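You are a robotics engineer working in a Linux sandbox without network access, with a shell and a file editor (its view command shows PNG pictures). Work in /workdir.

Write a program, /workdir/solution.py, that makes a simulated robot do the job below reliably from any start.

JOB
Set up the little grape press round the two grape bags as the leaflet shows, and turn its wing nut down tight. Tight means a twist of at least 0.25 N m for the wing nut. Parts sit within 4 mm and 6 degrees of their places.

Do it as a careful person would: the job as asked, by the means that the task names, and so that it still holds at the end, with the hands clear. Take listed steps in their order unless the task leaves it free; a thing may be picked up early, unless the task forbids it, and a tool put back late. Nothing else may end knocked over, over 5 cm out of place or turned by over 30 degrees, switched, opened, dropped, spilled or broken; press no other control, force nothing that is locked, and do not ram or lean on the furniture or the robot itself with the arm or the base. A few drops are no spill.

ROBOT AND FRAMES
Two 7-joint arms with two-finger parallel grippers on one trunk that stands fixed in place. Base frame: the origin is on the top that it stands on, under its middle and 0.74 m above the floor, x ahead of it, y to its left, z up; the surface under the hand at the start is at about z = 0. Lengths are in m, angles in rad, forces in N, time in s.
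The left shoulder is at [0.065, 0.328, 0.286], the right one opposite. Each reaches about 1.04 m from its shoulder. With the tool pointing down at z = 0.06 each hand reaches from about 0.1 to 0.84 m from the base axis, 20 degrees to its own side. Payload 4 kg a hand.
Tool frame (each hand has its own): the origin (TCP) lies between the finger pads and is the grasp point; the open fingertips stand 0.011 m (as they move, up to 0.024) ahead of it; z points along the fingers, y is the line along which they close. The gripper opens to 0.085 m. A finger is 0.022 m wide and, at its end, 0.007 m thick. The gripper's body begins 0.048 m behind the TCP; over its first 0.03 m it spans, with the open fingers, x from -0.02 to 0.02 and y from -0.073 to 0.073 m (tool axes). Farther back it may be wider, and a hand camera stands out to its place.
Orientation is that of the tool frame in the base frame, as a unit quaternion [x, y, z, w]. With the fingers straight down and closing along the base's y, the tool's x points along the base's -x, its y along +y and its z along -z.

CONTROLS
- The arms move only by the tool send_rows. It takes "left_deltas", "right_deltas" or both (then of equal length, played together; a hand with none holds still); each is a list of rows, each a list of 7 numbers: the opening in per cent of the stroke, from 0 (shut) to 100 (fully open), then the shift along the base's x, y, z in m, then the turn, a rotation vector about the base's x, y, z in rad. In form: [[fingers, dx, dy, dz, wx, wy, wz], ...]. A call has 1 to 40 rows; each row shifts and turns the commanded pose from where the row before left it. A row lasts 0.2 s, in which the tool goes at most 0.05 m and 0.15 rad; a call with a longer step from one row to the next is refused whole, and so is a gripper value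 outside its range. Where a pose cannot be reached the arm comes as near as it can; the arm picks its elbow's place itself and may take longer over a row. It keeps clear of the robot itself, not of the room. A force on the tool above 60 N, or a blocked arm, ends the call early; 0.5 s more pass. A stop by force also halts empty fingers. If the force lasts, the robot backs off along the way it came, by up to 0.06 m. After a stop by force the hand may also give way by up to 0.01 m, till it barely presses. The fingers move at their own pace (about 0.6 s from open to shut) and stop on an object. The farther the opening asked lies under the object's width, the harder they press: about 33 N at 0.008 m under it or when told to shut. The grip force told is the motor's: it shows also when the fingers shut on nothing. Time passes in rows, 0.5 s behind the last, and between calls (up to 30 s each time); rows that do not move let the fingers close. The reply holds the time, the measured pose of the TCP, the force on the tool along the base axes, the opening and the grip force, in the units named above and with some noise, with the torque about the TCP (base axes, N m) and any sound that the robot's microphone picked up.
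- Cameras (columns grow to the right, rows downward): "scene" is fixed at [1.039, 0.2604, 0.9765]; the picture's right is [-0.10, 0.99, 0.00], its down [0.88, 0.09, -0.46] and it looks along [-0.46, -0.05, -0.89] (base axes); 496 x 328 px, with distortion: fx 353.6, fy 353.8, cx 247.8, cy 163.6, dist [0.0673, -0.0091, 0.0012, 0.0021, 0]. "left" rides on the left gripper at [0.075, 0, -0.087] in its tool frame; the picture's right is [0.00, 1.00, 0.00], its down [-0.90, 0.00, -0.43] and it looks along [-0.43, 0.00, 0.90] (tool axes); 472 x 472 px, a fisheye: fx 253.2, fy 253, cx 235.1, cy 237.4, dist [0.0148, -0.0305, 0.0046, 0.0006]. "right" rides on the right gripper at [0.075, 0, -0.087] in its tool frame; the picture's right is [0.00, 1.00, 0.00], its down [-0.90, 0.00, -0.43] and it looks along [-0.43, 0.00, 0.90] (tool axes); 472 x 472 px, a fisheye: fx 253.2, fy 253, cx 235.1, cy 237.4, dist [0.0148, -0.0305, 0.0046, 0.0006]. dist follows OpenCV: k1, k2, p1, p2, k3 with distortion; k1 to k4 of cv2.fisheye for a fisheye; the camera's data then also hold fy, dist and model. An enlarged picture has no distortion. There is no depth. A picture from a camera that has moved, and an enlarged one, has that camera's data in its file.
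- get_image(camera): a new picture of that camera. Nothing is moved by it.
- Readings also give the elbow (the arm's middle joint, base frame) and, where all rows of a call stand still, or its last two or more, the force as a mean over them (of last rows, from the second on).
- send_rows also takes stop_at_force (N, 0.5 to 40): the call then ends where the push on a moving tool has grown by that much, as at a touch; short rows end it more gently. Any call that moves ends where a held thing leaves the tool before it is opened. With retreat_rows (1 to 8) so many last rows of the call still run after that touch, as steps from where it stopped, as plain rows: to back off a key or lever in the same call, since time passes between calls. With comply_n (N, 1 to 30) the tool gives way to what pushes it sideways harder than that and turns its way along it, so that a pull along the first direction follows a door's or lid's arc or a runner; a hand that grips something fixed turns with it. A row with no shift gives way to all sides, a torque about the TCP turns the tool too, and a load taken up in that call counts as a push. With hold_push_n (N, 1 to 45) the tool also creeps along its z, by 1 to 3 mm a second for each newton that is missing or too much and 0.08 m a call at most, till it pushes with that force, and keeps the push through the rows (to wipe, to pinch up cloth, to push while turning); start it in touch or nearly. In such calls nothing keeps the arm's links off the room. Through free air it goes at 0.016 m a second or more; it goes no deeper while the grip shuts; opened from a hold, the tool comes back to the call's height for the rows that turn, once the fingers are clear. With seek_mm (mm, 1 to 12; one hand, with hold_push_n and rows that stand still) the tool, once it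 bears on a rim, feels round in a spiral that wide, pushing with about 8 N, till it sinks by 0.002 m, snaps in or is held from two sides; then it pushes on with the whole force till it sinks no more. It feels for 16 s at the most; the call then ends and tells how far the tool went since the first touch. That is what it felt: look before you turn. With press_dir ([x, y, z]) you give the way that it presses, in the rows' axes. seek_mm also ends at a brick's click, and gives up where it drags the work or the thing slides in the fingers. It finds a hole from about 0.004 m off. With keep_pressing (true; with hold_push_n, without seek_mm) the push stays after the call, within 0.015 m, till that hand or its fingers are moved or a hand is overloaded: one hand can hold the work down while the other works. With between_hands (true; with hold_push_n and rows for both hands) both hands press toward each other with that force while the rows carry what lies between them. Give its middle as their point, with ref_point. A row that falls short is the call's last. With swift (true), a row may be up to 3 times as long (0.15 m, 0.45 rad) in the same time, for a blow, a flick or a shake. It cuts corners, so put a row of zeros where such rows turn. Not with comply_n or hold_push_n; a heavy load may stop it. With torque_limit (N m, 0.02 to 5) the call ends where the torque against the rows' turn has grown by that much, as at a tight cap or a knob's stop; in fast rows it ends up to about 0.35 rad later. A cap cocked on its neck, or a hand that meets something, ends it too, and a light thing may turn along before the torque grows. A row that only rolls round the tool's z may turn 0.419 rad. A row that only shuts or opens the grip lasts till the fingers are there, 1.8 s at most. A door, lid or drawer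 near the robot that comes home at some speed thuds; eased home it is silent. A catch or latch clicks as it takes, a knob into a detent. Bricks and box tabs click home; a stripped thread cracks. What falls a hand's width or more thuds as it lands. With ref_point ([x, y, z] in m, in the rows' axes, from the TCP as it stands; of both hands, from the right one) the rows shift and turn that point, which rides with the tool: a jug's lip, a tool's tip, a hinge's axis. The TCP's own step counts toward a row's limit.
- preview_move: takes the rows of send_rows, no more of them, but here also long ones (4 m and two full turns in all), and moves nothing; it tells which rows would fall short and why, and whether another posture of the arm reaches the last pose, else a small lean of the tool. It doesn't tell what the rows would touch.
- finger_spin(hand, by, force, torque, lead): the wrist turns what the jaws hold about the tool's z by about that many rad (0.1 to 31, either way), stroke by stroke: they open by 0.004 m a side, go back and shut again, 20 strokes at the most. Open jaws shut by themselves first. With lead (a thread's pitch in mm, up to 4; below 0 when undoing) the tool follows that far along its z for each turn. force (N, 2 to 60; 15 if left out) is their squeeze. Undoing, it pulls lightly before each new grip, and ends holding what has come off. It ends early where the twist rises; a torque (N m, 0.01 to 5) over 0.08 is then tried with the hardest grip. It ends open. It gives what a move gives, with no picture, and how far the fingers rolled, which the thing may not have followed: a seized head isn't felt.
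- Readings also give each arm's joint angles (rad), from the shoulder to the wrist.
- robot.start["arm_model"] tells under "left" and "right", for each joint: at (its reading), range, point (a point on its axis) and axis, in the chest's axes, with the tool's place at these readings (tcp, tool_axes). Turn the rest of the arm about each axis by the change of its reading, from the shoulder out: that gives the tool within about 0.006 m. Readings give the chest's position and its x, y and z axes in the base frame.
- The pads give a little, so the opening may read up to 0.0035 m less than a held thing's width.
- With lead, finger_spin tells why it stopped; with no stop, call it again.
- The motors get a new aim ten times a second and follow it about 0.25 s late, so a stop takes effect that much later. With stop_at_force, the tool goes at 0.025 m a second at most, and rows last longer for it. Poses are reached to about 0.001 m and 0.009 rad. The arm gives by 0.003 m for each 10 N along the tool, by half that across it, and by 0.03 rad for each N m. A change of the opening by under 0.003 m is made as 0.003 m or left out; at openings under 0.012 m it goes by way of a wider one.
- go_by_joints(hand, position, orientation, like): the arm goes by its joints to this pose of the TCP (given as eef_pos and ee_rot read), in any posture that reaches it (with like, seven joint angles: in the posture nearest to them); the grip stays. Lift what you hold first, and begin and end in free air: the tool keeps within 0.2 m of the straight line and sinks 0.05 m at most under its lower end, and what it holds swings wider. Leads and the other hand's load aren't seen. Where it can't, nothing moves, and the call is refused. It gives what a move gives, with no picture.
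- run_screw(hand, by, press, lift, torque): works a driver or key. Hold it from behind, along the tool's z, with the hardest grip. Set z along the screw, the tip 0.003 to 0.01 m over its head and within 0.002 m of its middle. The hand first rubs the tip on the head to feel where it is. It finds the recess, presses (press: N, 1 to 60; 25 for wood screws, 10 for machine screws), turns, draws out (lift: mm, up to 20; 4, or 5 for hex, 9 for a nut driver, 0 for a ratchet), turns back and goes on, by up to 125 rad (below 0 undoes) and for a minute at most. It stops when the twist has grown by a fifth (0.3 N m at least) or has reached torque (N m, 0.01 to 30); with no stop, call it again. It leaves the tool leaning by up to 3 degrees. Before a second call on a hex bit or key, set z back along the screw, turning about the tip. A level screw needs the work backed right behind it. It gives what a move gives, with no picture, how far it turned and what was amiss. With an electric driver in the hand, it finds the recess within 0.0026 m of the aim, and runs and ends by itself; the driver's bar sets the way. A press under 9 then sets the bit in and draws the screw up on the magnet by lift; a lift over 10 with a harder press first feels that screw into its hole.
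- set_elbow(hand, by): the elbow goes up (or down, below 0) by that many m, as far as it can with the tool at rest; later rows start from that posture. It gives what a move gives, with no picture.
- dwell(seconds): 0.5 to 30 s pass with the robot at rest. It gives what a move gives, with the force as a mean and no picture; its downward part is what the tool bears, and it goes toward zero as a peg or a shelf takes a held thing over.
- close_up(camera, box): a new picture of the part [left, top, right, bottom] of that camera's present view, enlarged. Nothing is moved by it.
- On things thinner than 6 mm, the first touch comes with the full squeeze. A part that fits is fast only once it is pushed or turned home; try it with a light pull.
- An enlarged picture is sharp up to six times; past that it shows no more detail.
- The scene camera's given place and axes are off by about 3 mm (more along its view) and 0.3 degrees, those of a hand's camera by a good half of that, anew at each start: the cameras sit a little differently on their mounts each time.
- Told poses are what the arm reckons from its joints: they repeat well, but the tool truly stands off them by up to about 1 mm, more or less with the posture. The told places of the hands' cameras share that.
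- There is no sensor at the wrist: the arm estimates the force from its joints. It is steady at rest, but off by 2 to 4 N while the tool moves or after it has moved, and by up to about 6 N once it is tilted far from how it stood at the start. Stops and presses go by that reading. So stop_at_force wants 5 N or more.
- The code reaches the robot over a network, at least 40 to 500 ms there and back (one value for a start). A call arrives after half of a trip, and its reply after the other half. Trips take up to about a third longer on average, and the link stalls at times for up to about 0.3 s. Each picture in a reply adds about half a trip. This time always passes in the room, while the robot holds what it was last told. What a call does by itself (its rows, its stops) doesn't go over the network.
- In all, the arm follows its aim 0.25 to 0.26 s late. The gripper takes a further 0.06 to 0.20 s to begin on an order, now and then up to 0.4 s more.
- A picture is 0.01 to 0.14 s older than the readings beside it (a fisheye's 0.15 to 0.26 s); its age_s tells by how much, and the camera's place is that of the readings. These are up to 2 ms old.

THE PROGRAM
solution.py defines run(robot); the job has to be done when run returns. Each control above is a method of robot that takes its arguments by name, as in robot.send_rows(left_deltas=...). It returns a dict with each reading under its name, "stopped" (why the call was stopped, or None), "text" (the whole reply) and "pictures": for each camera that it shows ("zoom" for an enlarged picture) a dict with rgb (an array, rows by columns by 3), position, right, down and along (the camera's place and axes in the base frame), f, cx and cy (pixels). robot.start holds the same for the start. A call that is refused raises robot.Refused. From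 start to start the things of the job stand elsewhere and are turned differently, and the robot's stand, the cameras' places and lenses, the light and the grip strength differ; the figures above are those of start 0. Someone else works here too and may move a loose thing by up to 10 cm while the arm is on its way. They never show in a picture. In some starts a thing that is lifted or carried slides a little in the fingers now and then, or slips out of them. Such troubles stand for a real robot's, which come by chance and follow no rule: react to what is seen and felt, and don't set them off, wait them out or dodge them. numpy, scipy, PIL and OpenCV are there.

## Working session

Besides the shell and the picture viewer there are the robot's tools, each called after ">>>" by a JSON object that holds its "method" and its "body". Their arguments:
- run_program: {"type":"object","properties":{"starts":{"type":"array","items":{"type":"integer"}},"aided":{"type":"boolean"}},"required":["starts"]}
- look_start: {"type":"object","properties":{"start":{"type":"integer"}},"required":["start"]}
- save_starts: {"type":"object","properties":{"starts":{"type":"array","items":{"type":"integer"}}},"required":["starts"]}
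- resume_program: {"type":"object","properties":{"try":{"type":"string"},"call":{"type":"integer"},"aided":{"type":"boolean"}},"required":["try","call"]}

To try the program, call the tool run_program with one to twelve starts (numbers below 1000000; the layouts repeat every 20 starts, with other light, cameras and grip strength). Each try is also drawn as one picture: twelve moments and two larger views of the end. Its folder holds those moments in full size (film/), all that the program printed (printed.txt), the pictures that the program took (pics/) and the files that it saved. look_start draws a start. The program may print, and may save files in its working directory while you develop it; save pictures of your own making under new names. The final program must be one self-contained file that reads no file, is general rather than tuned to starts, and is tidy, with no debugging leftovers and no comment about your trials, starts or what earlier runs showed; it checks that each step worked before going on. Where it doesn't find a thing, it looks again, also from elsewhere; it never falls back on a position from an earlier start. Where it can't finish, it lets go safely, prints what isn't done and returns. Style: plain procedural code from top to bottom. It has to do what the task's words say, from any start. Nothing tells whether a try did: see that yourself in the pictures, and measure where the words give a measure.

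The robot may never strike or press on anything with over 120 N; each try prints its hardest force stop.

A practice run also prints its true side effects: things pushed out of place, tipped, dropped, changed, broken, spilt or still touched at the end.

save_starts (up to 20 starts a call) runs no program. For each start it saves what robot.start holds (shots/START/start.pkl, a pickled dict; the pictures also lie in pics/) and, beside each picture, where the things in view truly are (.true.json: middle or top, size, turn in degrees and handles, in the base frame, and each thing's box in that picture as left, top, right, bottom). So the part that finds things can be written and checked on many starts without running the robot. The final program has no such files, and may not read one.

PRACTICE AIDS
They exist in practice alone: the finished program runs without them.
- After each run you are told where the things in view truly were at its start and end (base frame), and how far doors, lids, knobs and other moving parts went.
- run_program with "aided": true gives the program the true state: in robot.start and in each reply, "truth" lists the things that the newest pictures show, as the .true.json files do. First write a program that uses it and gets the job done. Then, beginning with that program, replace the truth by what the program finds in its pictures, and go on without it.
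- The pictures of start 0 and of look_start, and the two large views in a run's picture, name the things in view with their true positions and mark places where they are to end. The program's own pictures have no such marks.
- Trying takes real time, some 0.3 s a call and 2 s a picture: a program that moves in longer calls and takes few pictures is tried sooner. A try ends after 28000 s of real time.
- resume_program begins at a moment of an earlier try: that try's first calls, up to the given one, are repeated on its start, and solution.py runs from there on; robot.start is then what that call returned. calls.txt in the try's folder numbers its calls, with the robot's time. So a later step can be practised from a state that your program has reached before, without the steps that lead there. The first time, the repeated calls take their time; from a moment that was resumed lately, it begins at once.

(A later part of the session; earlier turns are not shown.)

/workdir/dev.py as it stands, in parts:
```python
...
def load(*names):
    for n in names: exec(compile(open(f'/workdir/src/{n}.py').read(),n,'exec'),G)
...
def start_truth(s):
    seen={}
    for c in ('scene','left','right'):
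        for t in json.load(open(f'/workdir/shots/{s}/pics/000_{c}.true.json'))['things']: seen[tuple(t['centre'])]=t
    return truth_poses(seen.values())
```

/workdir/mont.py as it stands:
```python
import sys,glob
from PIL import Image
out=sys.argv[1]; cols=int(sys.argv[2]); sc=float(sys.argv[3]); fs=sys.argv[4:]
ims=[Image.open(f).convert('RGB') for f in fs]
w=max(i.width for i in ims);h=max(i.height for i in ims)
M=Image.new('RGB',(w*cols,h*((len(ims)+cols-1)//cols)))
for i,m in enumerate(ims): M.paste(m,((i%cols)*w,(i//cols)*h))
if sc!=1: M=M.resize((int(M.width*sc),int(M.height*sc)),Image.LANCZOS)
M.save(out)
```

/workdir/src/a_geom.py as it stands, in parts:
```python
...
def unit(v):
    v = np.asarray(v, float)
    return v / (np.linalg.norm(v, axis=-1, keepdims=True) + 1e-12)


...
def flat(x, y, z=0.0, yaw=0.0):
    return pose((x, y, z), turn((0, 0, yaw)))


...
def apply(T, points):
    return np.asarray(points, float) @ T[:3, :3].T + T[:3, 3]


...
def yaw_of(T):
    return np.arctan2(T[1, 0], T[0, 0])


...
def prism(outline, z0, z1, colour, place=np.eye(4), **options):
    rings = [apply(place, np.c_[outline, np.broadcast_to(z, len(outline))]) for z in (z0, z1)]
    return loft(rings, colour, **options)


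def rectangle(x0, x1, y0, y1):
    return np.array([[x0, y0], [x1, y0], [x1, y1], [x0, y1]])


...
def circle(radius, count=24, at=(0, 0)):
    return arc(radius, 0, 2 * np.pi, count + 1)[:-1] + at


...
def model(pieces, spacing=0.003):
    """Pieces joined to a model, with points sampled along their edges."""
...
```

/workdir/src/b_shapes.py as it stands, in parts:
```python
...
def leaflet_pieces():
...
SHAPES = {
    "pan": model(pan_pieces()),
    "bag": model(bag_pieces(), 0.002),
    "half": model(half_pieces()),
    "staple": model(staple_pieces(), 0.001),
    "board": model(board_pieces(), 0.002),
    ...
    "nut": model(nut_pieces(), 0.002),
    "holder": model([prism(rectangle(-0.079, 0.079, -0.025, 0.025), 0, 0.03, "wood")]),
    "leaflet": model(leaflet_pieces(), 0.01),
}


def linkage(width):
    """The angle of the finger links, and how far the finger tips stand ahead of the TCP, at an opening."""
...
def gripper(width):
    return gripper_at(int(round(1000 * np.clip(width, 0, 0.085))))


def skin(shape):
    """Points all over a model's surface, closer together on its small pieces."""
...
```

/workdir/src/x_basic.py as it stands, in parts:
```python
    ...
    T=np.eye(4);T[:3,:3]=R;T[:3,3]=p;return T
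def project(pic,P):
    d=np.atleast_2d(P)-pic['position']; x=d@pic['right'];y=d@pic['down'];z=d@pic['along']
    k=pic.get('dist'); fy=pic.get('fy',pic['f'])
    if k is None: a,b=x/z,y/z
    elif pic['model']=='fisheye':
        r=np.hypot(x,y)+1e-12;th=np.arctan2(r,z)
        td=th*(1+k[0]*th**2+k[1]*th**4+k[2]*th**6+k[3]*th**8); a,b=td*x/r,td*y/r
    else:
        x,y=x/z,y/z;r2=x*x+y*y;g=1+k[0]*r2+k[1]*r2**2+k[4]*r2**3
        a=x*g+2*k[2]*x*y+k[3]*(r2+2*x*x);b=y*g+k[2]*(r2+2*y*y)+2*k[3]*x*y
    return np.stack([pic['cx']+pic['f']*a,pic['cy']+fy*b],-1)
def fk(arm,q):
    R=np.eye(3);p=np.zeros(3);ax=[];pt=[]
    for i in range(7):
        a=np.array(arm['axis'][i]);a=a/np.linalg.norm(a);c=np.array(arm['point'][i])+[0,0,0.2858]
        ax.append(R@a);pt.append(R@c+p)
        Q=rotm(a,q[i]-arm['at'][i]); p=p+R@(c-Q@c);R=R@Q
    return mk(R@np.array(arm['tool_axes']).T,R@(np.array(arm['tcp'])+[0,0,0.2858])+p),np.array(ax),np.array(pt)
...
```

```bash
cd /workdir && ls v shots/0 shots/0/pics && python mont.py v/scenes_a.png 3 1.3 $(for i in 0 1 2 3 4 5 6 7 8; do echo shots/$i/pics/000_scene.png; done) && cat shots/0/pics/000_scene.true.json | head -c 2500; cat t_col.py; cat t_model.py
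```

```text
shots/0:
pics
start.pkl

shots/0/pics:
000_left.json
000_left.png
000_left.true.json
000_right.json
000_right.png
000_right.true.json
000_scene.json
000_scene.png
000_scene.true.json

v:
a.png
b.png
c.png
leaf0.png
leaf1.png
leaf2.png
leaf3.png
m0.png
m12.png
m18.png
m6.png
{"time_s": 0.0, "things": [{"name": "press pan", "centre": [0.424, 0.158, 0.105], "size": [0.22, 0.245, 0.209], "yaw": 49.0, "tilt": 0, "foot_top_z": [0.0, 0.209], "box": [203, 85, 275, 154]}, {"name": "basket half", "centre": [0.154, -0.015, 0.05], "size": [0.184, 0.072, 0.1], "yaw": -134.0, "tilt": 0, "foot_top_z": [0.0, 0.1], "box": [183, 25, 221, 73]}, {"name": "staple", "centre": [0.522, -0.016, 0.033], "size": [0.01, 0.034, 0.057], "yaw": 135.0, "tilt": 0, "foot_top_z": [0.004, 0.061], "box": [172, 138, 182, 151]}, {"name": "grape bag", "centre": [0.287, -0.071, 0.025], "size": [0.092, 0.042, 0.05], "yaw": 128.0, "tilt": 0, "foot_top_z": [0.0, 0.05], "box": [162, 75, 189, 97]}, {"name": "press board", "centre": [0.186, -0.253, 0.015], "size": [0.125, 0.06, 0.03], "yaw": -156.0, "tilt": 0, "foot_top_z": [0.0, 0.03], "box": [122, 48, 144, 76]}, {"name": "press block", "centre": [0.369, -0.146, 0.011], "size": [0.09, 0.022, 0.022], "yaw": 81.0, "tilt": 0, "foot_top_z": [0.0, 0.022], "box": [135, 99, 164, 114]}, {"name": "press block", "centre": [0.353, -0.002, 0.011], "size": [0.09, 0.022, 0.022], "yaw": 156.0, "tilt": 0, "foot_top_z": [0.0, 0.022], "box": [182, 94, 203, 119]}, {"name": "basket half", "centre": [0.547, 0.445, 0.05], "size": [0.184, 0.072, 0.1], "yaw": -127.0, "tilt": 0, "foot_top_z": [0.0, 0.1], "box": [310, 134, 366, 186]}, {"name": "staple", "centre": [0.581, 0.044, 0.033], "size": [0.01, 0.034, 0.057], "yaw": 135.0, "tilt": 0, "foot_top_z": [0.004, 0.061], "box": [188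, 156, 198, 170]}, {"name": "grape bag", "centre": [0.648, 0.178, 0.025], "size": [0.092, 0.042, 0.05], "yaw": 141.0, "tilt": 0, "foot_top_z": [0.0, 0.05], "box": [222, 178, 249, 205]}, {"name": "press board", "centre": [0.706, 0.285, 0.015], "size": [0.125, 0.06, 0.03], "yaw": -54.0, "tilt": 0, "foot_top_z": [0.0, 0.03], "box": [246, 197, 286, 229]}, {"name": "press block", "centre": [0.861, 0.313, 0.011], "size": [0.09, 0.022, 0.022], "yaw": -11.0, "tilt": 0, "foot_top_z": [0.0, 0.022], "box": [268, 255, 285, 292]}, {"name": "press block", "centre": [0.729, 0.435, 0.011], "size": [0.09, 0.022, 0.022], "yaw": -175.0, "tilt": 0, "foot_top_z": [0.0, 0.022], "box": [317, 212, 330, 246]}, {"name": "thrust plate", "centre": [0.138, 0.166, 0.013], "size": [0.088, 0.088, 0.026], "yaw": 132.0, "tilt": 0, "foot_top_z": [0.0, 0.026], "box": [237, 54, 261, 73]}, {"name": "wing nut", "centre": [0.58, 0.306, 0.017], "size": [0.096, 0.034, 0.034], "yaw": -44.0, "tilt": 0, "foot_top_zfrom dev import *
load('a_geom','b_shapes','c_fit'); globals().update(G)
np.set_printoptions(precision=2,suppress=True,linewidth=160)
PT={'pan':[[.04,.02,.037],[-.04,.03,.037],[0,-.05,.037],[.09,.03,.037]],'bag':[[0,0,.05],[.02,0,.05],[-.02,0,.05],[0,.02,.025],[0,-.02,.025]],'half':[[.069*np.cos(a),.069*np.sin(a),.05] for a in (.5,.8,1.1,2,2.3)],'staple':[[0,0,.05]],'board':[[0,.029,.03],[.02,.029,.025],[0,.048,.012]],'block':[[0,0,.015],[.02,0,.015],[-.02,0,.015]],'plate':[[.03,0,.006],[0,.03,.006],[-.03,0,.006],[0,-.03,.006]],'nut':[[.03,0,.02],[-.03,0,.02]],'leaflet':[[x,-.0965+.5*b,.866*b] for x,b in ((.05,.04),(-.1,.04),(.17,.29))]}
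for cam in ('hand','scene'):
  A={}
  for s in range(20):
    D=pickle.load(open(f'shots/{s}/start.pkl','rb'));tr=start_truth(s)
    for c in (HANDS if cam=='hand' else ['scene']):
        v=mkview(D['pictures'][c]);im=v['rgb'].astype(np.float32)+4
        blue=(im[...,2]>1.25*im[...,0])&(im[...,1]>40);t=np.median(im[blue],0)
        A.setdefault('tableabs',[]).append(np.r_[np.log(t[0]/t[1]),np.log(t[2]/t[1]),t[1]])
        n=np.log(im/t);F=np.stack([n[...,0]-n[...,1],n[...,2]-n[...,1],n[...,1]],-1).astype(np.float32)
        A.setdefault('table',[]).extend(F[blue][::200])
        bl=[(SHAPES[k],T,0) for k,T,_ in tr]
        if c!='scene': g=[(gripper(.085),pose(D[c+'_eef_pos'],np.array(D['arm_model'][c]['tool_axes']).T),.004)]
        else: g=[(gripper(.085),pose(D[h+'_eef_pos'],np.array(D['arm_model'][h]['tool_axes']).T),.01) for h in HANDS]
        for i,(k,T,_) in enumerate(tr):
            P=apply(T,PT[k]);px=project(v,P);ok=in_picture(v,px,10)&~hidden(P,v['pose'][:3,3],bl[:i]+bl[i+1:]+g)&(np.linalg.norm(P-v['position'],axis=1)<(.55 if c!='scene' else 2))
            if ok.any(): A.setdefault(k,[]).extend(sample(F,px[ok]))
  print(cam)
  for k,a in A.items(): print('%9s'%k,len(a),*[np.percentile(np.array(a)[:,j],[3,15,50,85,97]) for j in range(3)])
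PAR,CAM,Ts,V=pickle.load(open('model_fit.pkl','rb'))
Th=flat(.5520,.0142,0,np.pi/4)
Th,sh,n=fit(V[0],SHAPES['holder'],Th,freedom((.004,.004,0),(0,0,2)));print(Th[:3,3]*1000,sh,n)
sheet([overlay(V[0][j],[(SHAPES['holder'],Th)],2)[y:y+400,x:x+400] for j,x,y in ((0,544,0),(1,0,450),(3,544,450))]+[overlay(V[8][1],[(SHAPES['holder'],Th),(SHAPES['staple'],shifted(Ts[8],0))],1)],4,'a.png')
from dev import *
load('a_geom','c_fit','x_param'); globals().update(G)
np.set_printoptions(precision=4,suppress=True,linewidth=160)
log=pickle.load(open('runs/007_start0/explore.pkl','rb'))
tr=json.load(open('shots/0/pics/000_scene.true.json'))['things']
KIND={0:'pan',7:'half',10:'board',14:'nut',9:'bag',8:'staple',13:'plate',5:'block'}
OFF={'pan':-.0125,'half':.037,'board':.0325}
V={i:[mkview(r['pictures']['zoom'],h) for j,h,r in log if j==i and h!='scene' and 'zoom' in r['pictures']] for i in KIND}
Ts={}
for i,k in KIND.items():
    t=tr[i];Ts[i]=flat(*t['centre'][:2],t['foot_top_z'][0],np.radians(t['yaw']))@flat(0,-OFF.get(k,0))
    if k in('half','board'):
        c=[fit(V[i],model(build(k,PAR[k])),flat(*t['centre'][:2],0,np.radians(t['yaw'])+a)@flat(0,-OFF[k]),freedom((.005,.005,0),(0,0,4))) for a in (0,np.pi)]
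        print(k,[x[1] for x in c]);Ts[i]=max(c,key=lambda x:x[1])[0]
CAM=pickle.load(open('model_fit.pkl','rb'))[1]
for i in V:
    for v in V[i]: v['told']=v['pose'].copy()
def edges_of(L): return np.concatenate([p['lines'] for p in L])
for it,width in enumerate([.0015]*5+[.001]*3+[.0006]*3+[.0004]*4):
    names=[(h,j) for h in HANDS for j in range(6)]+[(i,j) for i in KIND for j in range(3)]+[(KIND[i],n) for i in KIND for n in PAR[KIND[i]]]+[(i,n,j) for i in KIND for n in range(len(V[i])) for j in range(3)]
    ix={n:k for k,n in enumerate(names)}
    N=np.zeros((len(ix),len(ix)));b=np.zeros(len(ix));stat={}
    for n,k in ix.items():
        N[k,k]=1/(.0004**2) if len(n)==3 else 1/.003**2 if n[1] not in('la','a0','a1','a2','a3','ha','e','s0','s1','s2','s3','sm') else 1/.05**2
        if n in (('pan','st'),('half','h'),('board','h'),('block','h'),('plate','h'),('bag','h'),('bag','sm'),('bag','a'),('staple','z1'),('pan','R'),('block','l'),('plate','R')): N[k,k]=1e14
        if len(n)==3: b[k]=-N[k,k]*V[n[0]][n[1]].setdefault('err',np.zeros(3))[n[2]]
    for i,k in KIND.items():
        m=model(build(k,PAR[k]));E=edges_of(m['pieces']);D={}
        for n in PAR[k]:
            dE=(edges_of(build(k,{**PAR[k],n:PAR[k][n]+1e-6}))-E)/1e-6
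            D[n]=(dE[m['line'],0]*(1-m['part'][:,None])+dE[m['line'],1]*m['part'][:,None])@Ts[i][:3,:3].T
        for nv,v in enumerate(V[i]):
            v['pose']=shifted(v['told']@CAM[v['camera']],v['err'])
            p=edge_profiles(v,m,Ts[i],4*width)
            rest,w=pull(p,np.zeros(len(p['index'])),max(.8,width*p['scale']))
            stat.setdefault(k,[]).append(round(float(np.mean(w>.15)),2))
            J=np.zeros((len(w),len(ix)))
            S=twist_slope(p,Ts[i][:3,3]);J[:,ix[i,0]:ix[i,0]+3]=S[:,[0,1,5]]
            S=-twist_slope(p,v['pose'][:3,3]);R=v['pose'][:3,:3];c=ix[v['camera'],0];J[:,c:c+6]=np.c_[S[:,:3]@R,S[:,3:]@R]
            c=ix[i,nv,0];J[:,c:c+3]=S[:,:3]
            for n in PAR[k]: J[:,ix[k,n]]=(D[n][p['index']]*p['slope']).sum(1)
            w=w/max(1,.0004*p['scale'])**2
            N+=J.T@(w[:,None]*J);b+=J.T@(w*rest)
    x=np.linalg.solve(N,b)
    for h in HANDS: c=ix[h,0];CAM[h]=CAM[h]@pose(x[c:c+3],turn(x[c+3:c+6]))
    for i,k in KIND.items():
        c=ix[i,0];Ts[i]=twisted(Ts[i],np.array([x[c],x[c+1],0,0,0,x[c+2]]),Ts[i][:3,3])
        for n in PAR[k]: PAR[k][n]+=x[ix[k,n]]
        for nv,v in enumerate(V[i]): v['err']+=x[ix[i,nv,0]:ix[i,nv,0]+3]
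print(stat)
for h in HANDS: print(h,CAM[h][:3,3]*1000,np.degrees(rotvec(CAM[h][:3,:3])))
for i,k in KIND.items(): print(k,Ts[i][:2,3],round(np.degrees(yaw_of(Ts[i])),1),{n:round(float(v),4) for n,v in PAR[k].items()},np.round([v['err']*1000 for v in V[i]],1).tolist())
pickle.dump((PAR,CAM,Ts,V),open('model_fit.pkl','wb'))
sheet([overlay(V[i][n],[(model(build(KIND[i],PAR[KIND[i]]),.002),Ts[i])]) for i,n in ((0,2),(7,0),(7,2),(9,1))],2,'a.png',.8)
```

View /workdir/v/scenes_a.png

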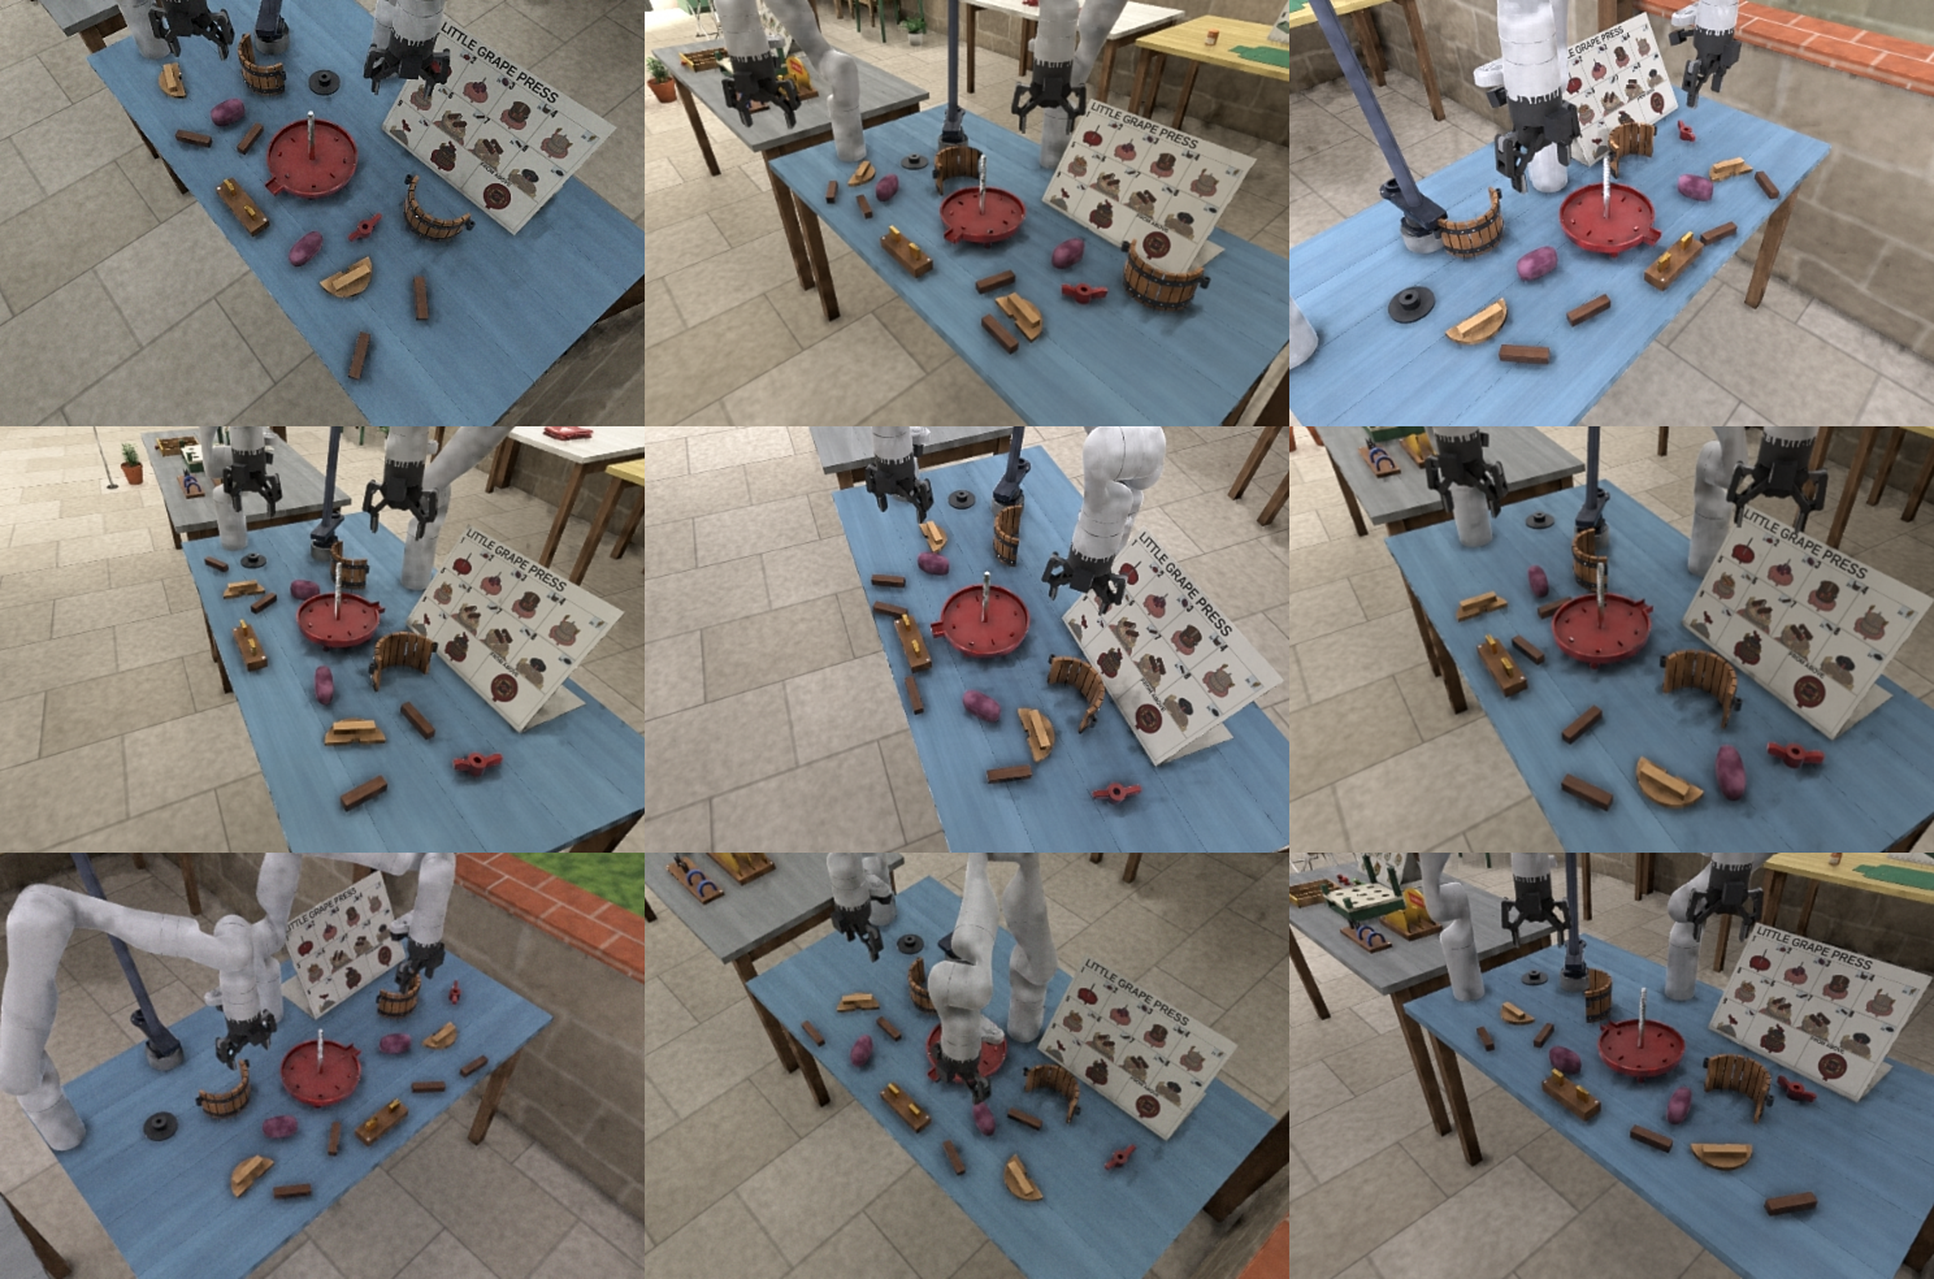

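```bash
cd /workdir && cat > t_lay.py <<'E'
from dev import *
load('a_geom','b_shapes','c_fit'); globals().update(G)
for s in range(20):
    tr=start_truth(s)
    print(s,len(tr),' '.join('%s(%.2f,%.2f,%d)'%(k[:3],T[0,3],T[1,3],np.degrees(yaw_of(T))) for k,T,t in tr))
D=pickle.load(open('shots/0/start.pkl','rb'))
print([k for k in D]); print(D['arm_model']['left']); print(D['text'][:1500])
E
python t_lay.py; ls runs/006_start0/pics; python -c "
from PIL import Image
for i in range(4): print(Image.open(f'/workdir/v/leaf{i}.png').size)"
```

```text
0 16 pan(0.41,0.17,49) hal(0.13,0.01,-134) sta(0.52,-0.02,135) bag(0.29,-0.07,128) boa(0.17,-0.22,-156) blo(0.37,-0.15,81) blo(0.35,-0.00,156) hal(0.52,0.47,-127) sta(0.58,0.04,135) bag(0.65,0.18,141) boa(0.68,0.27,-54) blo(0.86,0.31,-11) blo(0.73,0.43,-175) pla(0.14,0.17,132) nut(0.58,0.31,-44) lea(0.34,0.55,49)
1 16 pan(0.41,0.12,57) hal(0.23,0.05,135) sta(0.52,-0.09,135) bag(0.28,-0.16,-20) boa(0.19,-0.29,-3) blo(0.36,-0.21,29) blo(0.30,-0.32,11) hal(0.60,0.52,-127) sta(0.58,-0.03,135) bag(0.54,0.33,130) boa(0.74,0.20,36) blo(0.63,0.16,119) blo(0.77,0.17,41) pla(0.10,-0.12,-155) nut(0.65,0.35,-92) lea(0.37,0.49,43)
2 15 pan(0.29,0.29,97) hal(0.07,0.07,-89) sta(0.48,0.26,-180) bag(0.27,0.10,75) boa(0.26,-0.07,-99) blo(0.43,0.09,-107) blo(0.40,-0.07,36) hal(0.19,0.52,86) sta(0.48,0.34,-180) bag(0.38,0.53,14) boa(0.42,0.66,64) blo(0.51,0.44,-110) blo(0.50,0.68,-36) pla(0.14,-0.13,-25) nut(0.21,0.74,-29)
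3 16 pan(0.39,0.19,-134) hal(0.10,0.14,-128) sta(0.52,-0.02,135) bag(0.27,0.04,-85) boa(0.34,-0.13,128) blo(0.36,-0.05,165) blo(0.22,-0.30,-103) hal(0.52,0.41,138) sta(0.58,0.04,135) bag(0.61,0.25,-154) boa(0.73,0.36,116) blo(0.62,0.47,-129) blo(0.83,0.41,-38) pla(0.14,-0.21,1) nut(0.69,0.59,-58) lea(0.35,0.57,48)
4 16 pan(0.47,0.12,39) hal(0.15,0.10,-162) sta(0.56,-0.05,135) bag(0.33,-0.09,-85) boa(0.23,-0.17,46) blo(0.52,-0.13,-83) blo(0.43,-0.18,108) hal(0.60,0.37,48) sta(0.62,0.01,135) bag(0.68,0.20,84) boa(0.70,0.32,38) blo(0.71,0.05,43) blo(0.80,0.32,122) pla(0.02,-0.15,-87) nut(0.74,0.52,-58) lea(0.43,0.51,45)
5 16 pan(0.41,0.13,-132) hal(0.16,0.07,-153) sta(0.52,-0.09,135) bag(0.25,-0.07,34) boa(0.38,-0.17,133) blo(0.33,-0.01,-45) blo(0.49,-0.02,-122) hal(0.57,0.35,62) sta(0.58,-0.03,135) bag(0.72,0.43,-164) boa(0.73,0.33,-111) blo(0.66,0.15,152) blo(0.80,0.20,-105) pla(-0.07,-0.18,-159) nut(0.65,0.54,-89) lea(0.38,0.52,49)
6 16 pan(0.36,0.28,178) hal(0.23,0.04,-83) sta(0.58,0.26,-180) bag(0.42,0.09,-122) boa(0.49,-0.05,97) blo(0.53,0.17,-50) blo(0.57,-0.00,-125) hal(0.28,0.66,-90) sta(0.58,0.34,-180) bag(0.42,0.52,-123) boa(0.46,0.66,-91) blo(0.58,0.48,52) blo(0.62,0.63,-96) pla(0.20,-0.14,-83) nut(0.39,0.82,128) lea(0.07,0.63,92)
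7 15 pan(0.25,0.29,94) hal(0.16,0.06,-107) sta(0.48,0.26,180) bag(0.46,0.08,25) boa(0.37,-0.05,142) blo(0.52,-0.07,-94) blo(0.35,0.07,90) hal(0.21,0.55,93) sta(0.48,0.34,180) bag(0.36,0.47,71) boa(0.38,0.65,-105) blo(0.48,0.49,72) blo(0.28,0.54,-70) pla(0.07,-0.16,31) nut(0.19,0.77,173)
8 16 pan(0.40,0.19,-47) hal(0.15,0.04,-3) sta(0.52,-0.02,135) bag(0.43,-0.01,-125) boa(0.17,-0.15,-136) blo(0.30,-0.07,-18) blo(0.32,-0.23,26) hal(0.58,0.38,41) sta(0.58,0.04,135) bag(0.60,0.26,153) boa(0.70,0.34,-92) blo(0.68,0.19,59) blo(0.84,0.43,101) pla(-0.04,-0.14,33) nut(0.54,0.54,40) lea(0.35,0.60,43)
9 16 pan(0.42,0.15,45) hal(0.19,0.08,101) sta(0.52,-0.02,135) bag(0.32,-0.02,169) boa(0.26,-0.19,36) blo(0.44,-0.09,-46) blo(0.36,-0.17,52) hal(0.49,0.46,-135) sta(0.58,0.04,135) bag(0.58,0.27,-149) boa(0.81,0.25,45) blo(0.47,0.30,-44) blo(0.70,0.39,-125) pla(0.08,-0.11,106) nut(0.66,0.57,151) lea(0.38,0.59,52)
10 16 pan(0.42,0.08,47) hal(0.19,-0.07,16) sta(0.52,-0.09,135) bag(0.42,-0.16,154) boa(0.20,-0.22,-125) blo(0.31,-0.17,127) blo(0.28,-0.33,46) hal(0.56,0.30,103) sta(0.58,-0.03,135) bag(0.62,0.17,167) boa(0.82,0.41,103) blo(0.65,0.04,-136) blo(0.73,0.14,-133) pla(-0.05,-0.24,-90) nut(0.64,0.46,-55) lea(0.40,0.52,42)
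11 16 pan(0.42,0.15,44) hal(0.12,0.12,-59) sta(0.52,-0.02,135) bag(0.32,-0.01,-94) boa(0.20,-0.19,-122) blo(0.41,-0.10,81) blo(0.17,-0.08,-37) hal(0.53,0.37,39) sta(0.58,0.04,135) bag(0.61,0.38,-131) boa(0.74,0.32,31) blo(0.52,0.25,132) blo(0.69,0.18,20) pla(0.00,-0.17,35) nut(0.63,0.51,-157) lea(0.39,0.58,52)
12 16 pan(0.33,0.32,90) hal(0.34,0.06,84) sta(0.58,0.26,-180) bag(0.42,0.09,89) boa(0.46,-0.07,-75) blo(0.54,0.12,117) blo(0.40,-0.22,-4) hal(0.31,0.55,-161) sta(0.58,0.34,-180) bag(0.53,0.56,-23) boa(0.44,0.71,97) blo(0.57,0.46,119) blo(0.51,0.72,-164) pla(0.22,-0.20,161) nut(0.28,0.76,141) lea(0.07,0.60,92)
13 16 pan(0.39,0.30,90) hal(0.23,0.05,-52) sta(0.58,0.26,-180) bag(0.41,0.13,1) boa(0.42,-0.03,-119) blo(0.52,0.16,-178) blo(0.57,-0.05,161) hal(0.22,0.60,-84) sta(0.58,0.34,-180) bag(0.18,0.28,109) boa(0.44,0.54,87) blo(0.59,0.44,-92) blo(0.51,0.57,87) pla(0.33,-0.20,-106) nut(0.36,0.74,85) lea(0.08,0.62,91)
14 16 pan(0.37,0.19,36) hal(0.16,0.06,-49) sta(0.52,-0.02,135) bag(0.36,-0.05,127) boa(0.20,-0.26,166) blo(0.17,-0.13,174) blo(0.34,-0.20,-157) hal(0.57,0.35,46) sta(0.58,0.04,135) bag(0.61,0.26,86) boa(0.71,0.39,-147) blo(0.72,0.16,-132) blo(0.79,0.27,-86) pla(0.05,-0.17,114) nut(0.69,0.50,46) lea(0.40,0.58,43)
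15 16 pan(0.33,0.30,87) hal(0.26,0.03,-87) sta(0.58,0.26,180) bag(0.42,0.08,162) boa(0.42,-0.20,56) blo(0.58,0.13,24) blo(0.58,-0.00,141) hal(0.28,0.56,-65) sta(0.58,0.34,180) bag(0.53,0.51,-80) boa(0.47,0.68,89) blo(0.51,0.35,99) blo(0.56,0.65,-128) pla(0.25,-0.20,-55) nut(0.53,0.80,-134) lea(0.09,0.64,90)
16 16 pan(0.40,-0.09,87) hal(0.23,-0.35,-75) sta(0.58,-0.14,-180) bag(0.41,-0.29,29) boa(0.50,-0.42,101) blo(0.58,-0.39,159) blo(0.41,-0.60,-151) hal(0.39,0.13,74) sta(0.58,-0.06,-180) bag(0.57,0.32,59) boa(0.50,0.23,89) blo(0.54,0.11,-171) blo(0.32,0.29,139) pla(0.31,-0.51,-174) nut(0.45,0.40,19) lea(0.16,0.05,91)
17 15 pan(0.38,0.31,88) hal(0.22,0.01,-5) sta(0.58,0.26,180) bag(0.41,0.05,-24) boa(0.49,-0.14,80) blo(0.57,0.05,10) blo(0.58,-0.01,-150) hal(0.30,0.56,84) sta(0.58,0.34,180) bag(0.60,0.62,-81) boa(0.45,0.72,161) blo(0.49,0.54,-146) blo(0.38,0.59,-160) pla(0.24,-0.08,98) nut(0.27,0.75,113)
18 16 pan(0.38,0.11,45) hal(0.15,0.14,6) sta(0.49,-0.05,135) bag(0.23,0.00,-88) boa(0.23,-0.18,-125) blo(0.39,-0.15,119) blo(0.21,-0.34,-169) hal(0.50,0.35,52) sta(0.55,0.01,135) bag(0.54,0.23,-91) boa(0.80,0.33,48) blo(0.67,0.24,29) blo(0.74,0.17,-156) pla(0.02,-0.15,-46) nut(0.66,0.49,0) lea(0.38,0.57,32)
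19 16 pan(0.43,0.16,45) hal(0.10,0.11,-111) sta(0.52,-0.02,135) bag(0.37,-0.09,-141) boa(0.22,-0.19,157) blo(0.36,-0.20,-118) blo(0.33,0.01,89) hal(0.57,0.34,48) sta(0.58,0.04,135) bag(0.32,0.30,-177) boa(0.83,0.36,-14) blo(0.61,0.29,-22) blo(0.71,0.35,99) pla(0.07,-0.09,34) nut(0.72,0.59,151) lea(0.38,0.59,43)
['stopped', 'text', 't', 'left_eef_pos', 'left_ee_rot', 'left_ft_force', 'left_wrist_torque', 'left_gripper_width', 'left_grasp_force', 'left_joint angles', 'left_elbow', 'right_eef_pos', 'right_ee_rot', 'right_ft_force', 'right_wrist_torque', 'right_gripper_width', 'right_grasp_force', 'right_joint angles', 'right_elbow', 'chest position', 'chest axes', 'pictures', 'arm_model']
{'at': [2.04221, -0.62046, 1.44897, 1.7277, 0.6175, 1.51198, 2.47924], 'range': [[-3.05433, 3.05433], [-2.19911, 2.19911], [-3.05433, 3.05433], [0.03491, 2.53073], [-3.05433, 3.05433], [-2.04204, 2.04204], [-3.05433, 3.05433]], 'point': [[0.06, 0.33, -0.1283], [0.0648, 0.3276, 0.0], [0.126, 0.4337, 0.1712], [0.1785, 0.5384, 0.346], [0.3397, 0.4064, 0.3378], [0.4231, 0.3413, 0.3317], [0.4233, 0.3412, 0.1642]], 'axis': [[0.0, 0.0, -1.0], [0.891, -0.4541, 0.0], [0.264, 0.5181, 0.8136], [0.4749, 0.6644, -0.5772], [0.788, -0.6131, -0.0573], [0.6141, 0.7892, 0.0012], [0.0019, 0.0, -1.0]], 'slides': [False, False, False, False, False, False, False], 'tcp': [0.4236, 0.3412, 0.0222], 'tool_axes': [[-1.0, -0.0011, -0.0019], [-0.0011, 1.0, 0.0], [0.0019, 0.0, -1.0]]}
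t: 0.0
left_eef_pos: [0.4236, 0.3412, 0.3079]
left_ee_rot: [-0.001, 1.0, 0.0, 0.001]
left_ft_force: [0.0, 0.0, 0.0]
left_wrist_torque: [0.0, 0.0, 0.0]
left_gripper_width: 0.0852
left_grasp_force: 0.0
left_joint angles: [2.042, -0.621, 1.449, 1.728, 0.618, 1.511, 2.478]
left_elbow: [0.1789, 0.5379, 0.632]
right_eef_pos: [0.3722, -0.0557, 0.3121]
right_ee_rot: [0.001, 1.0, 0.001, 0.0]
right_ft_force: [0.0, 0.0, 0.0]
right_wrist_torque: [0.0, 0.0, 0.0]
right_gripper_width: 0.0852
right_grasp_force: 0.0
right_joint angles: [0.574, 0.271, -0.19, 1.531, 0.051, 1.344, 2.37]
right_elbow: [0.1569, -0.274, 0.6919]
chest position: [-0.0001, 0.0, 0.2859]
chest axes: [[1.0, 0.0, 0.0], [0.0, 1.0, 0.0], [0.0, 0.0, 1.0]]
000_left.json
000_left.png
000_right.json
000_right.png
000_scene.json
000_scene.png
004_left.json
004_left.png
005_zoom.json
005_zoom.png
006_zoom.json
006_zoom.png
007_zoom.json
007_zoom.png
008_zoom.json
008_zoom.png
009_zoom.json
009_zoom.png
010_zoom.json
010_zoom.png
011_zoom.json
011_zoom.png
012_zoom.json
012_zoom.png
(900, 900)
(900, 900)
(900, 900)
(900, 900)
```

```bash
cd /workdir && python - <<'E'
import re
s=open('src/b_shapes.py').read()
s=s.replace('''model([prism(rectangle(-0.079, 0.079, -0.025, 0.025), 0, 0.03, "wood")]),''','''model([prism(rectangle(-0.075, 0.075, -0.025, 0.025), 0, 0.029, "wood")]),''')
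s=s.replace('''    "leaflet": model(leaflet_pieces(), 0.01),
''','''    "leaflet": model(leaflet_pieces(), 0.01),
    "robot": model([prism(circle(0.047), 0, 0.045, None), prism(rectangle(-0.11, 0.03, -0.035, 0.035), 0, 0.125, None),
                    prism(circle(0.04, 12, (-0.04, 0)), 0, 1.0, None),
                    *[prism(circle(0.052, 12, (0.06, y)), 0, 0.34, None) for y in (0.33, -0.33)]], 1.0),
''')
open('src/b_shapes.py','w').write(s)
E
cat > src/e_reach.py <<'E'


# ---------------------------------------------------------------- reach and room

SHOULDERS = {"left": np.array([0.06, 0.33, 0.2858]), "right": np.array([0.06, -0.33, 0.2858])}
UPPER_ARM, FOREARM, HAND_LENGTH = 0.4207, 0.3144, 0.3095
DOWN = np.diag([1.0, -1.0, -1.0])
MARGINS = ((0.008, 0.0), (0.005, 0.4), (0.003, 1.2), (0.0015, 3.0))


def turns(angles, axis):
    return Rotation.from_rotvec(np.outer(angles, axis)).as_matrix()


def stances_of(hand, poses):
    """Tool poses as stances: the wrist's bearing, reach and height from the shoulder, two leans and a roll."""
    poses = np.reshape(poses, (-1, 4, 4))
    wrist = poses[:, :3, 3] - HAND_LENGTH * poses[:, :3, 2] - SHOULDERS[hand]
    bearing = np.arctan2(wrist[:, 1], wrist[:, 0])
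    R = turns(-bearing, UP) @ poses[:, :3, :3] @ DOWN
    lean = unit(np.cross(UP, R[:, :, 2])) * np.arccos(np.clip(R[:, 2, 2:], -1, 1))
    R = Rotation.from_rotvec(-lean).as_matrix() @ R
    return np.c_[bearing, np.hypot(wrist[:, 0], wrist[:, 1]), wrist[:, 2], lean[:, :2],
                 np.arctan2(R[:, 1, 0], R[:, 0, 0])]


def hand_turns(stances):
    lean = Rotation.from_rotvec(np.c_[stances[:, 3:5], np.zeros(len(stances))]).as_matrix()
    return lean @ turns(stances[:, 5], UP) @ DOWN


def poses_of(hand, stances):
    stances = np.atleast_2d(stances)
    bearing, reach, height = stances[:, :3].T
    poses = np.tile(np.eye(4), (len(stances), 1, 1))
    poses[:, :3, :3] = turns(bearing, UP) @ hand_turns(stances)
    poses[:, :3, 3] = (SHOULDERS[hand] + np.c_[reach * np.cos(bearing), reach * np.sin(bearing), height]
                       + HAND_LENGTH * poses[:, :3, 2])
    return poses


def joints_of(stances):
    """Joint angles with the elbow up, each counted as a right-handed turn of the upright arm."""
    bearing, reach, height = stances[:, :3].T
    cosine = (reach ** 2 + height ** 2 - UPPER_ARM ** 2 - FOREARM ** 2) / (2 * UPPER_ARM * FOREARM)
    elbow = np.arccos(np.clip(cosine, -1, 1))
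    shoulder = np.arctan2(reach, height) - np.arctan2(FOREARM * np.sin(elbow), UPPER_ARM + FOREARM * np.cos(elbow))
    M = turns(-shoulder - elbow, (0, 1, 0)) @ hand_turns(stances) * (-1, -1, 1)
    way = np.where(M[:, 0, 2] < 0, -1, 1)
    return np.c_[bearing, shoulder, 0 * bearing, elbow, np.arctan2(way * M[:, 1, 2], way * M[:, 0, 2]),
                 way * np.arccos(np.clip(M[:, 2, 2], -1, 1)), np.arctan2(way * M[:, 2, 1], -way * M[:, 2, 0])]


def strain(stances):
    """How near the arm comes to its limits: 0 when at ease, 1 at the limit, more out of reach."""
    stances = np.atleast_2d(stances)
    bearing, _, _, elbow, twist, bend, roll = joints_of(stances).T
    roll = np.maximum(np.abs(roll), np.abs(stances[:, 5]))
    return np.clip([(np.abs(bearing) - 2.0) / 0.7, (0.7 - elbow) / 0.45, (elbow - 2.25) / 0.22,
                    (np.abs(twist) - 0.6) / 1.1, (np.abs(bend) - 1.8) / 0.18, (roll - 2.2) / 0.6], 0, None).max(0)


def raised(stance, height):
    """The stance at that height at least, drawn in where the arm could not reach it."""
    options = np.tile(stance, (80, 1))
    options[:, 2] = max(stance[2], height)
    options[:, 1] -= 0.004 * np.arange(80)
    return options[np.argmax(strain(options) <= max(1.0, strain(stance)[0]))]


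def above(hand, T, by):
    stance = stances_of(hand, T)[0]
    return poses_of(hand, raised(stance, stance[2] + by))[0]


def arm_points(hand, stance):
    """Points on the underside of the upper arm and the forearm."""
    bearing, shoulder = joints_of(stance[None])[0, :2]
    elbow = UPPER_ARM * np.array([np.sin(shoulder), np.cos(shoulder)])
    line = np.r_[np.linspace(0.4 * elbow, elbow, 18), np.linspace(elbow, stance[1:3], 22)]
    points = [np.c_[line[:, 0], np.full(len(line), y), line[:, 1] - 0.05] for y in (-0.045, 0, 0.045)]
    return apply(flat(*SHOULDERS[hand], bearing), np.concatenate(points))


def relief(things, centre, size, cell):
    """A map of the heights of things and of the robot's stand, out to size from the centre."""
    low, count = np.asarray(centre)[:2] - size, int(2 * size / cell)
    heights = np.zeros((count, count), np.float32)
    for shape, T in [(SHAPES[t["kind"]], t["pose"]) for t in things] + [(SHAPES["robot"], np.eye(4))]:
        points = apply(T, shape["points"])
        cells = np.rint((points[:, :2] - low) / cell).astype(int)
        inside = ((cells >= 0) & (cells < count)).all(1)
        np.maximum.at(heights, tuple(cells[inside].T), points[inside, 2])
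        for piece in (p for p in shape["pieces"] if p["solid"]):
            cells = (apply(T, piece["corners"])[:, :2] - low) / cell
            a, b = (np.clip(np.ceil(c), 0, count).astype(int) for c in (cells.min(0), cells.max(0)))
            grid = low + cell * np.moveaxis(np.mgrid[a[0]:b[0], a[1]:b[1]], 0, 2)
            normals = piece["normals"] @ T[:3, :3].T
            slope = np.where(np.abs(normals[:, 2]) < 1e-6, 1e-6, normals[:, 2])
            level = (piece["offsets"] + normals @ T[:3, 3] - grid @ normals[:, :2].T) / slope
            top, bottom = level[..., slope > 0].min(2), level[..., slope < 0].max(2)
            patch = heights[a[0]:b[0], a[1]:b[1]]
            np.maximum(patch, np.where(top >= bottom, top, 0), out=patch)
    return {"low": low, "cell": cell, 0: heights}


def headroom(ground, points, margin):
    """How far the points stay above the relief, which is widened by the margin."""
    if margin not in ground:
        radius = margin / ground["cell"]
        x, y = np.mgrid[-int(radius):int(radius) + 1, -int(radius):int(radius) + 1]
        ground[margin] = cv2.dilate(ground[0], (np.hypot(x, y) <= radius).astype(np.uint8))
    cells = np.clip(np.rint((points[:, :2] - ground["low"]) / ground["cell"]).astype(int), 0, len(ground[0]) - 1)
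    return (points[:, 2] - ground[margin][cells[:, 0], cells[:, 1]]).min()


def tightness(ground, points):
    """A cost for the room that the points have beside things; endless where they have none."""
    cost = np.inf
    for margin, price in MARGINS[::-1]:
        if headroom(ground, points, margin) < 0.002:
            break
        cost = price
    return cost


def whole_relief(things):
    return relief(things, (0.3, 0.1), 1.0, 0.004)


def find_route(hand, start, goal, body, ground):
    """The lowest way from pose to pose that keeps the body clear: up, across and down."""
    a, b = stances_of(hand, [start, goal])
    limit = max(1.15, *strain([a, b]))
    for height in np.arange(min(a[2], b[2]), 0.5, 0.015):
        up, down = (np.array([raised(s, h) for h in np.linspace(s[2], max(s[2], height), 8)]) for s in (a, b))
        length = np.abs(down[-1] - up[-1]) @ (max(a[1], b[1]) + 0.1, 1, 1, 0.3, 0.3, 0.1)
        across = np.linspace(up[-1], down[-1], int(length / 0.012) + 2)
        way = np.r_[across, up[up[:, 1] < a[1] - 0.005], down[down[:, 1] < b[1] - 0.005]]
        if strain(way).max() <= limit and all(
                headroom(ground, np.r_[apply(T, body), arm_points(hand, s)], 0.016) > 0.014
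                for s, T in zip(way, poses_of(hand, way))):
            return [poses_of(hand, leg) for leg in (up, across, down[::-1])]
    return None
E
cat > t_reach.py <<'E'
from dev import *
load('a_geom','b_shapes','c_fit','e_reach'); globals().update(G)
np.set_printoptions(precision=3,suppress=True,linewidth=160)
print(len(skin(gripper(.03))),{k:len(skin(s)) for k,s in SHAPES.items() if k not in('robot','leaflet')})
exec(open('src/x_basic.py').read().replace('def project','def project2'))
D=pickle.load(open('shots/0/start.pkl','rb'))
rng=np.random.default_rng(0)
for h in HANDS:
  for i in range(3):
    s=np.array([[rng.uniform(-1,1),rng.uniform(.3,.7),rng.uniform(0,.2),*rng.uniform(-.4,.4,2),rng.uniform(-2,2)]])
    T=poses_of(h,s)[0];q=joints_of(s)[0]*(np.array([-1,1,1,1,1,1,1]) if h=='left' else np.array([1,1,-1,1,-1,1,-1]))
    print(h,np.abs(stances_of(h,T)-s).max(),gap(fk(D['arm_model'][h],q)[0],T),strain(s))
for s in range(20):
    D=pickle.load(open(f'shots/{s}/start.pkl','rb'))
    print(s,*[(np.array(D[h+'_eef_pos']),np.array(D[h+'_joint angles']),D[h+'_elbow'][2]) for h in HANDS])
p=D['pictures']['left'];print({k:v for k,v in p.items() if k!='rgb'})
E
python t_reach.py | sed 's/array//g'
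```

```text
6451 {'pan': 2769, 'bag': 1212, 'half': 3608, 'staple': 978, 'board': 708, 'block': 334, 'plate': 1814, 'nut': 1846, 'holder': 335}
left 8.698597397938101e-13 (np.float64(0.0013647882016193597), np.float64(0.0001528739146401124)) [0.]
left 8.343326030058051e-13 (np.float64(0.0012550839595791342), np.float64(0.0002074599690222324)) [0.]
left 7.653322420253517e-13 (np.float64(0.0013641177306133786), np.float64(0.00016074128301984332)) [0.]
right 9.274803147718558e-13 (np.float64(0.0013692847514935151), np.float64(6.388608257458807e-05)) [0.]
right 9.597878047884478e-13 (np.float64(0.0013767530213455504), np.float64(0.00010527405708570199)) [0.]
right 9.98590099499097e-13 (np.float64(0.0014922587127337678), np.float64(8.093091204832589e-05)) [0.]
0 (([0.424, 0.341, 0.308]), ([ 2.042, -0.621,  1.449,  1.728,  0.618,  1.511,  2.478]), 0.632) (([ 0.372, -0.056,  0.312]), ([ 0.574,  0.271, -0.19 ,  1.531,  0.051,  1.344,  2.37 ]), 0.6919)
1 (([0.482, 0.252, 0.318]), ([-0.501,  0.487, -1.087,  1.452,  0.429,  1.457,  2.557]), 0.6597) (([ 0.499, -0.336,  0.319]), ([-0.661,  0.503, -1.058,  1.419,  0.436,  1.468,  2.756]), 0.657)
2 (([0.388, 0.492, 0.305]), ([ 0.094,  0.164,  0.661,  1.716, -0.105,  1.297, -2.553]), 0.6999) (([0.373, 0.049, 0.35 ]), ([ 0.915,  0.433,  0.066,  1.164, -0.03 ,  1.545,  2.288]), 0.6679)
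3 (([0.43 , 0.333, 0.339]), ([ 2.087, -0.623,  1.417,  1.628,  0.616,  1.614,  2.466]), 0.6308) (([ 0.374, -0.039,  0.301]), ([ 0.66 ,  0.302, -0.115,  1.518,  0.035,  1.323,  2.363]), 0.688)
4 (([0.525, 0.331, 0.279]), ([ 0.717,  0.627,  1.267,  1.477, -0.597,  1.471, -2.59 ]), 0.6229) (([ 0.451, -0.09 ,  0.296]), ([ 0.264,  0.408, -0.433,  1.421,  0.173,  1.351,  2.44 ]), 0.6729)
5 (([0.462, 0.428, 0.369]), ([ 0.529,  0.351,  1.129,  1.41 , -0.316,  1.576, -2.566]), 0.679) (([ 0.446, -0.113,  0.323]), ([ 0.065,  0.398, -0.674,  1.401,  0.246,  1.428,  2.407]), 0.6749)
6 (([0.458, 0.513, 0.296]), ([ 0.035,  0.36 ,  0.679,  1.522, -0.237,  1.34 , -2.48 ]), 0.6781) (([0.372, 0.055, 0.297]), ([ 0.909,  0.457,  0.04 ,  1.293, -0.017,  1.389,  2.271]), 0.663)
7 (([0.448, 0.486, 0.306]), ([ 0.086,  0.297,  0.639,  1.56 , -0.18 ,  1.344, -2.569]), 0.6872) (([0.371, 0.059, 0.347]), ([ 0.955,  0.452,  0.106,  1.143, -0.047,  1.55 ,  2.283]), 0.6641)
8 (([0.427, 0.335, 0.348]), ([ 2.136, -0.754,  1.262,  1.607,  0.724,  1.752,  2.327]), 0.5971) (([ 0.373, -0.05 ,  0.313]), ([ 0.607,  0.281, -0.161,  1.513,  0.045,  1.353,  2.368]), 0.69)
9 (([0.479, 0.408, 0.365]), ([ 0.494,  0.361,  1.019,  1.379, -0.305,  1.566, -2.646]), 0.678) (([ 0.453, -0.077,  0.336]), ([ 0.389,  0.394, -0.281,  1.286,  0.108,  1.475,  2.48 ]), 0.675)
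10 (([0.423, 0.18 , 0.372]), ([-0.374,  0.36 , -1.11 ,  1.41 ,  0.319,  1.566,  2.431]), 0.682) (([ 0.426, -0.172,  0.311]), ([-0.215,  0.326, -0.841,  1.567,  0.244,  1.358,  2.491]), 0.686)
11 (([0.479, 0.343, 0.274]), ([-0.831,  0.688, -1.41 ,  1.588,  0.684,  1.457,  2.513]), 0.6151) (([ 0.372, -0.058,  0.345]), ([ 0.557,  0.253, -0.208,  1.447,  0.051,  1.445,  2.375]), 0.6942)
12 (([0.339, 0.527, 0.378]), ([ 0.461,  0.091,  1.204,  1.588, -0.087,  1.52 , -2.398]), 0.704) (([0.373, 0.049, 0.338]), ([ 0.915,  0.433,  0.066,  1.201, -0.03 ,  1.508,  2.288]), 0.6681)
13 (([0.407, 0.633, 0.279]), ([-0.527,  0.389,  0.283,  1.473, -0.11 ,  1.295, -2.321]), 0.6751) (([0.376, 0.02 , 0.336]), ([ 0.846,  0.384,  0.023,  1.283, -0.009,  1.475,  2.316]), 0.6759)
14 (([0.438, 0.323, 0.338]), ([ 2.169, -0.714,  1.349,  1.611,  0.703,  1.684,  2.351]), 0.6079) (([ 0.453, -0.083,  0.348]), ([ 0.321,  0.393, -0.377,  1.262,  0.141,  1.511,  2.457]), 0.6749)
15 (([0.423, 0.463, 0.32 ]), ([ 0.541,  0.316,  1.206,  1.632, -0.298,  1.4  , -2.44 ]), 0.684) (([0.373, 0.043, 0.349]), ([ 0.923,  0.424,  0.091,  1.183, -0.037,  1.538,  2.306]), 0.669)
16 (([0.363, 0.096, 0.351]), ([ 0.401,  0.187, -0.311,  1.518,  0.058,  1.443,  2.426]), 0.7001) (([ 0.459, -0.289,  0.341]), ([-0.742,  0.55 , -1.412,  1.475,  0.543,  1.569,  2.499]), 0.6481)
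17 (([0.453, 0.475, 0.3  ]), ([ 0.077,  0.298,  0.588,  1.569, -0.168,  1.326, -2.611]), 0.6868) (([0.376, 0.001, 0.354]), ([ 0.815,  0.347,  0.014,  1.281, -0.005,  1.513,  2.342]), 0.6809)
18 (([0.492, 0.231, 0.318]), ([-0.426,  0.525, -1.084,  1.405,  0.461,  1.482,  2.503]), 0.6529) (([ 0.36 , -0.108,  0.354]), ([ 0.293,  0.171, -0.41 ,  1.536,  0.068,  1.45 ,  2.433]), 0.7011)
19 (([0.468, 0.433, 0.287]), ([ 0.244,  0.323,  0.679,  1.599, -0.209,  1.293, -2.676]), 0.684) (([ 0.375, -0.032,  0.365]), ([ 0.724,  0.29 , -0.045,  1.33 ,  0.016,  1.522,  2.374]), 0.6889)
{'position': ([0.393, 0.433, 0.374]), 'right': ([-0.001,  1.   ,  0.   ]), 'down': ([0.903, 0.001, 0.43 ]), 'along': ([ 0.43 ,  0.   , -0.903]), 'f': 253.2, 'cx': 235.1, 'cy': 237.4, 'fy': 253.0, 'dist': ([ 0.015, -0.03 ,  0.005,  0.001]), 'model': 'fisheye', 'age_s': 0.187}
```

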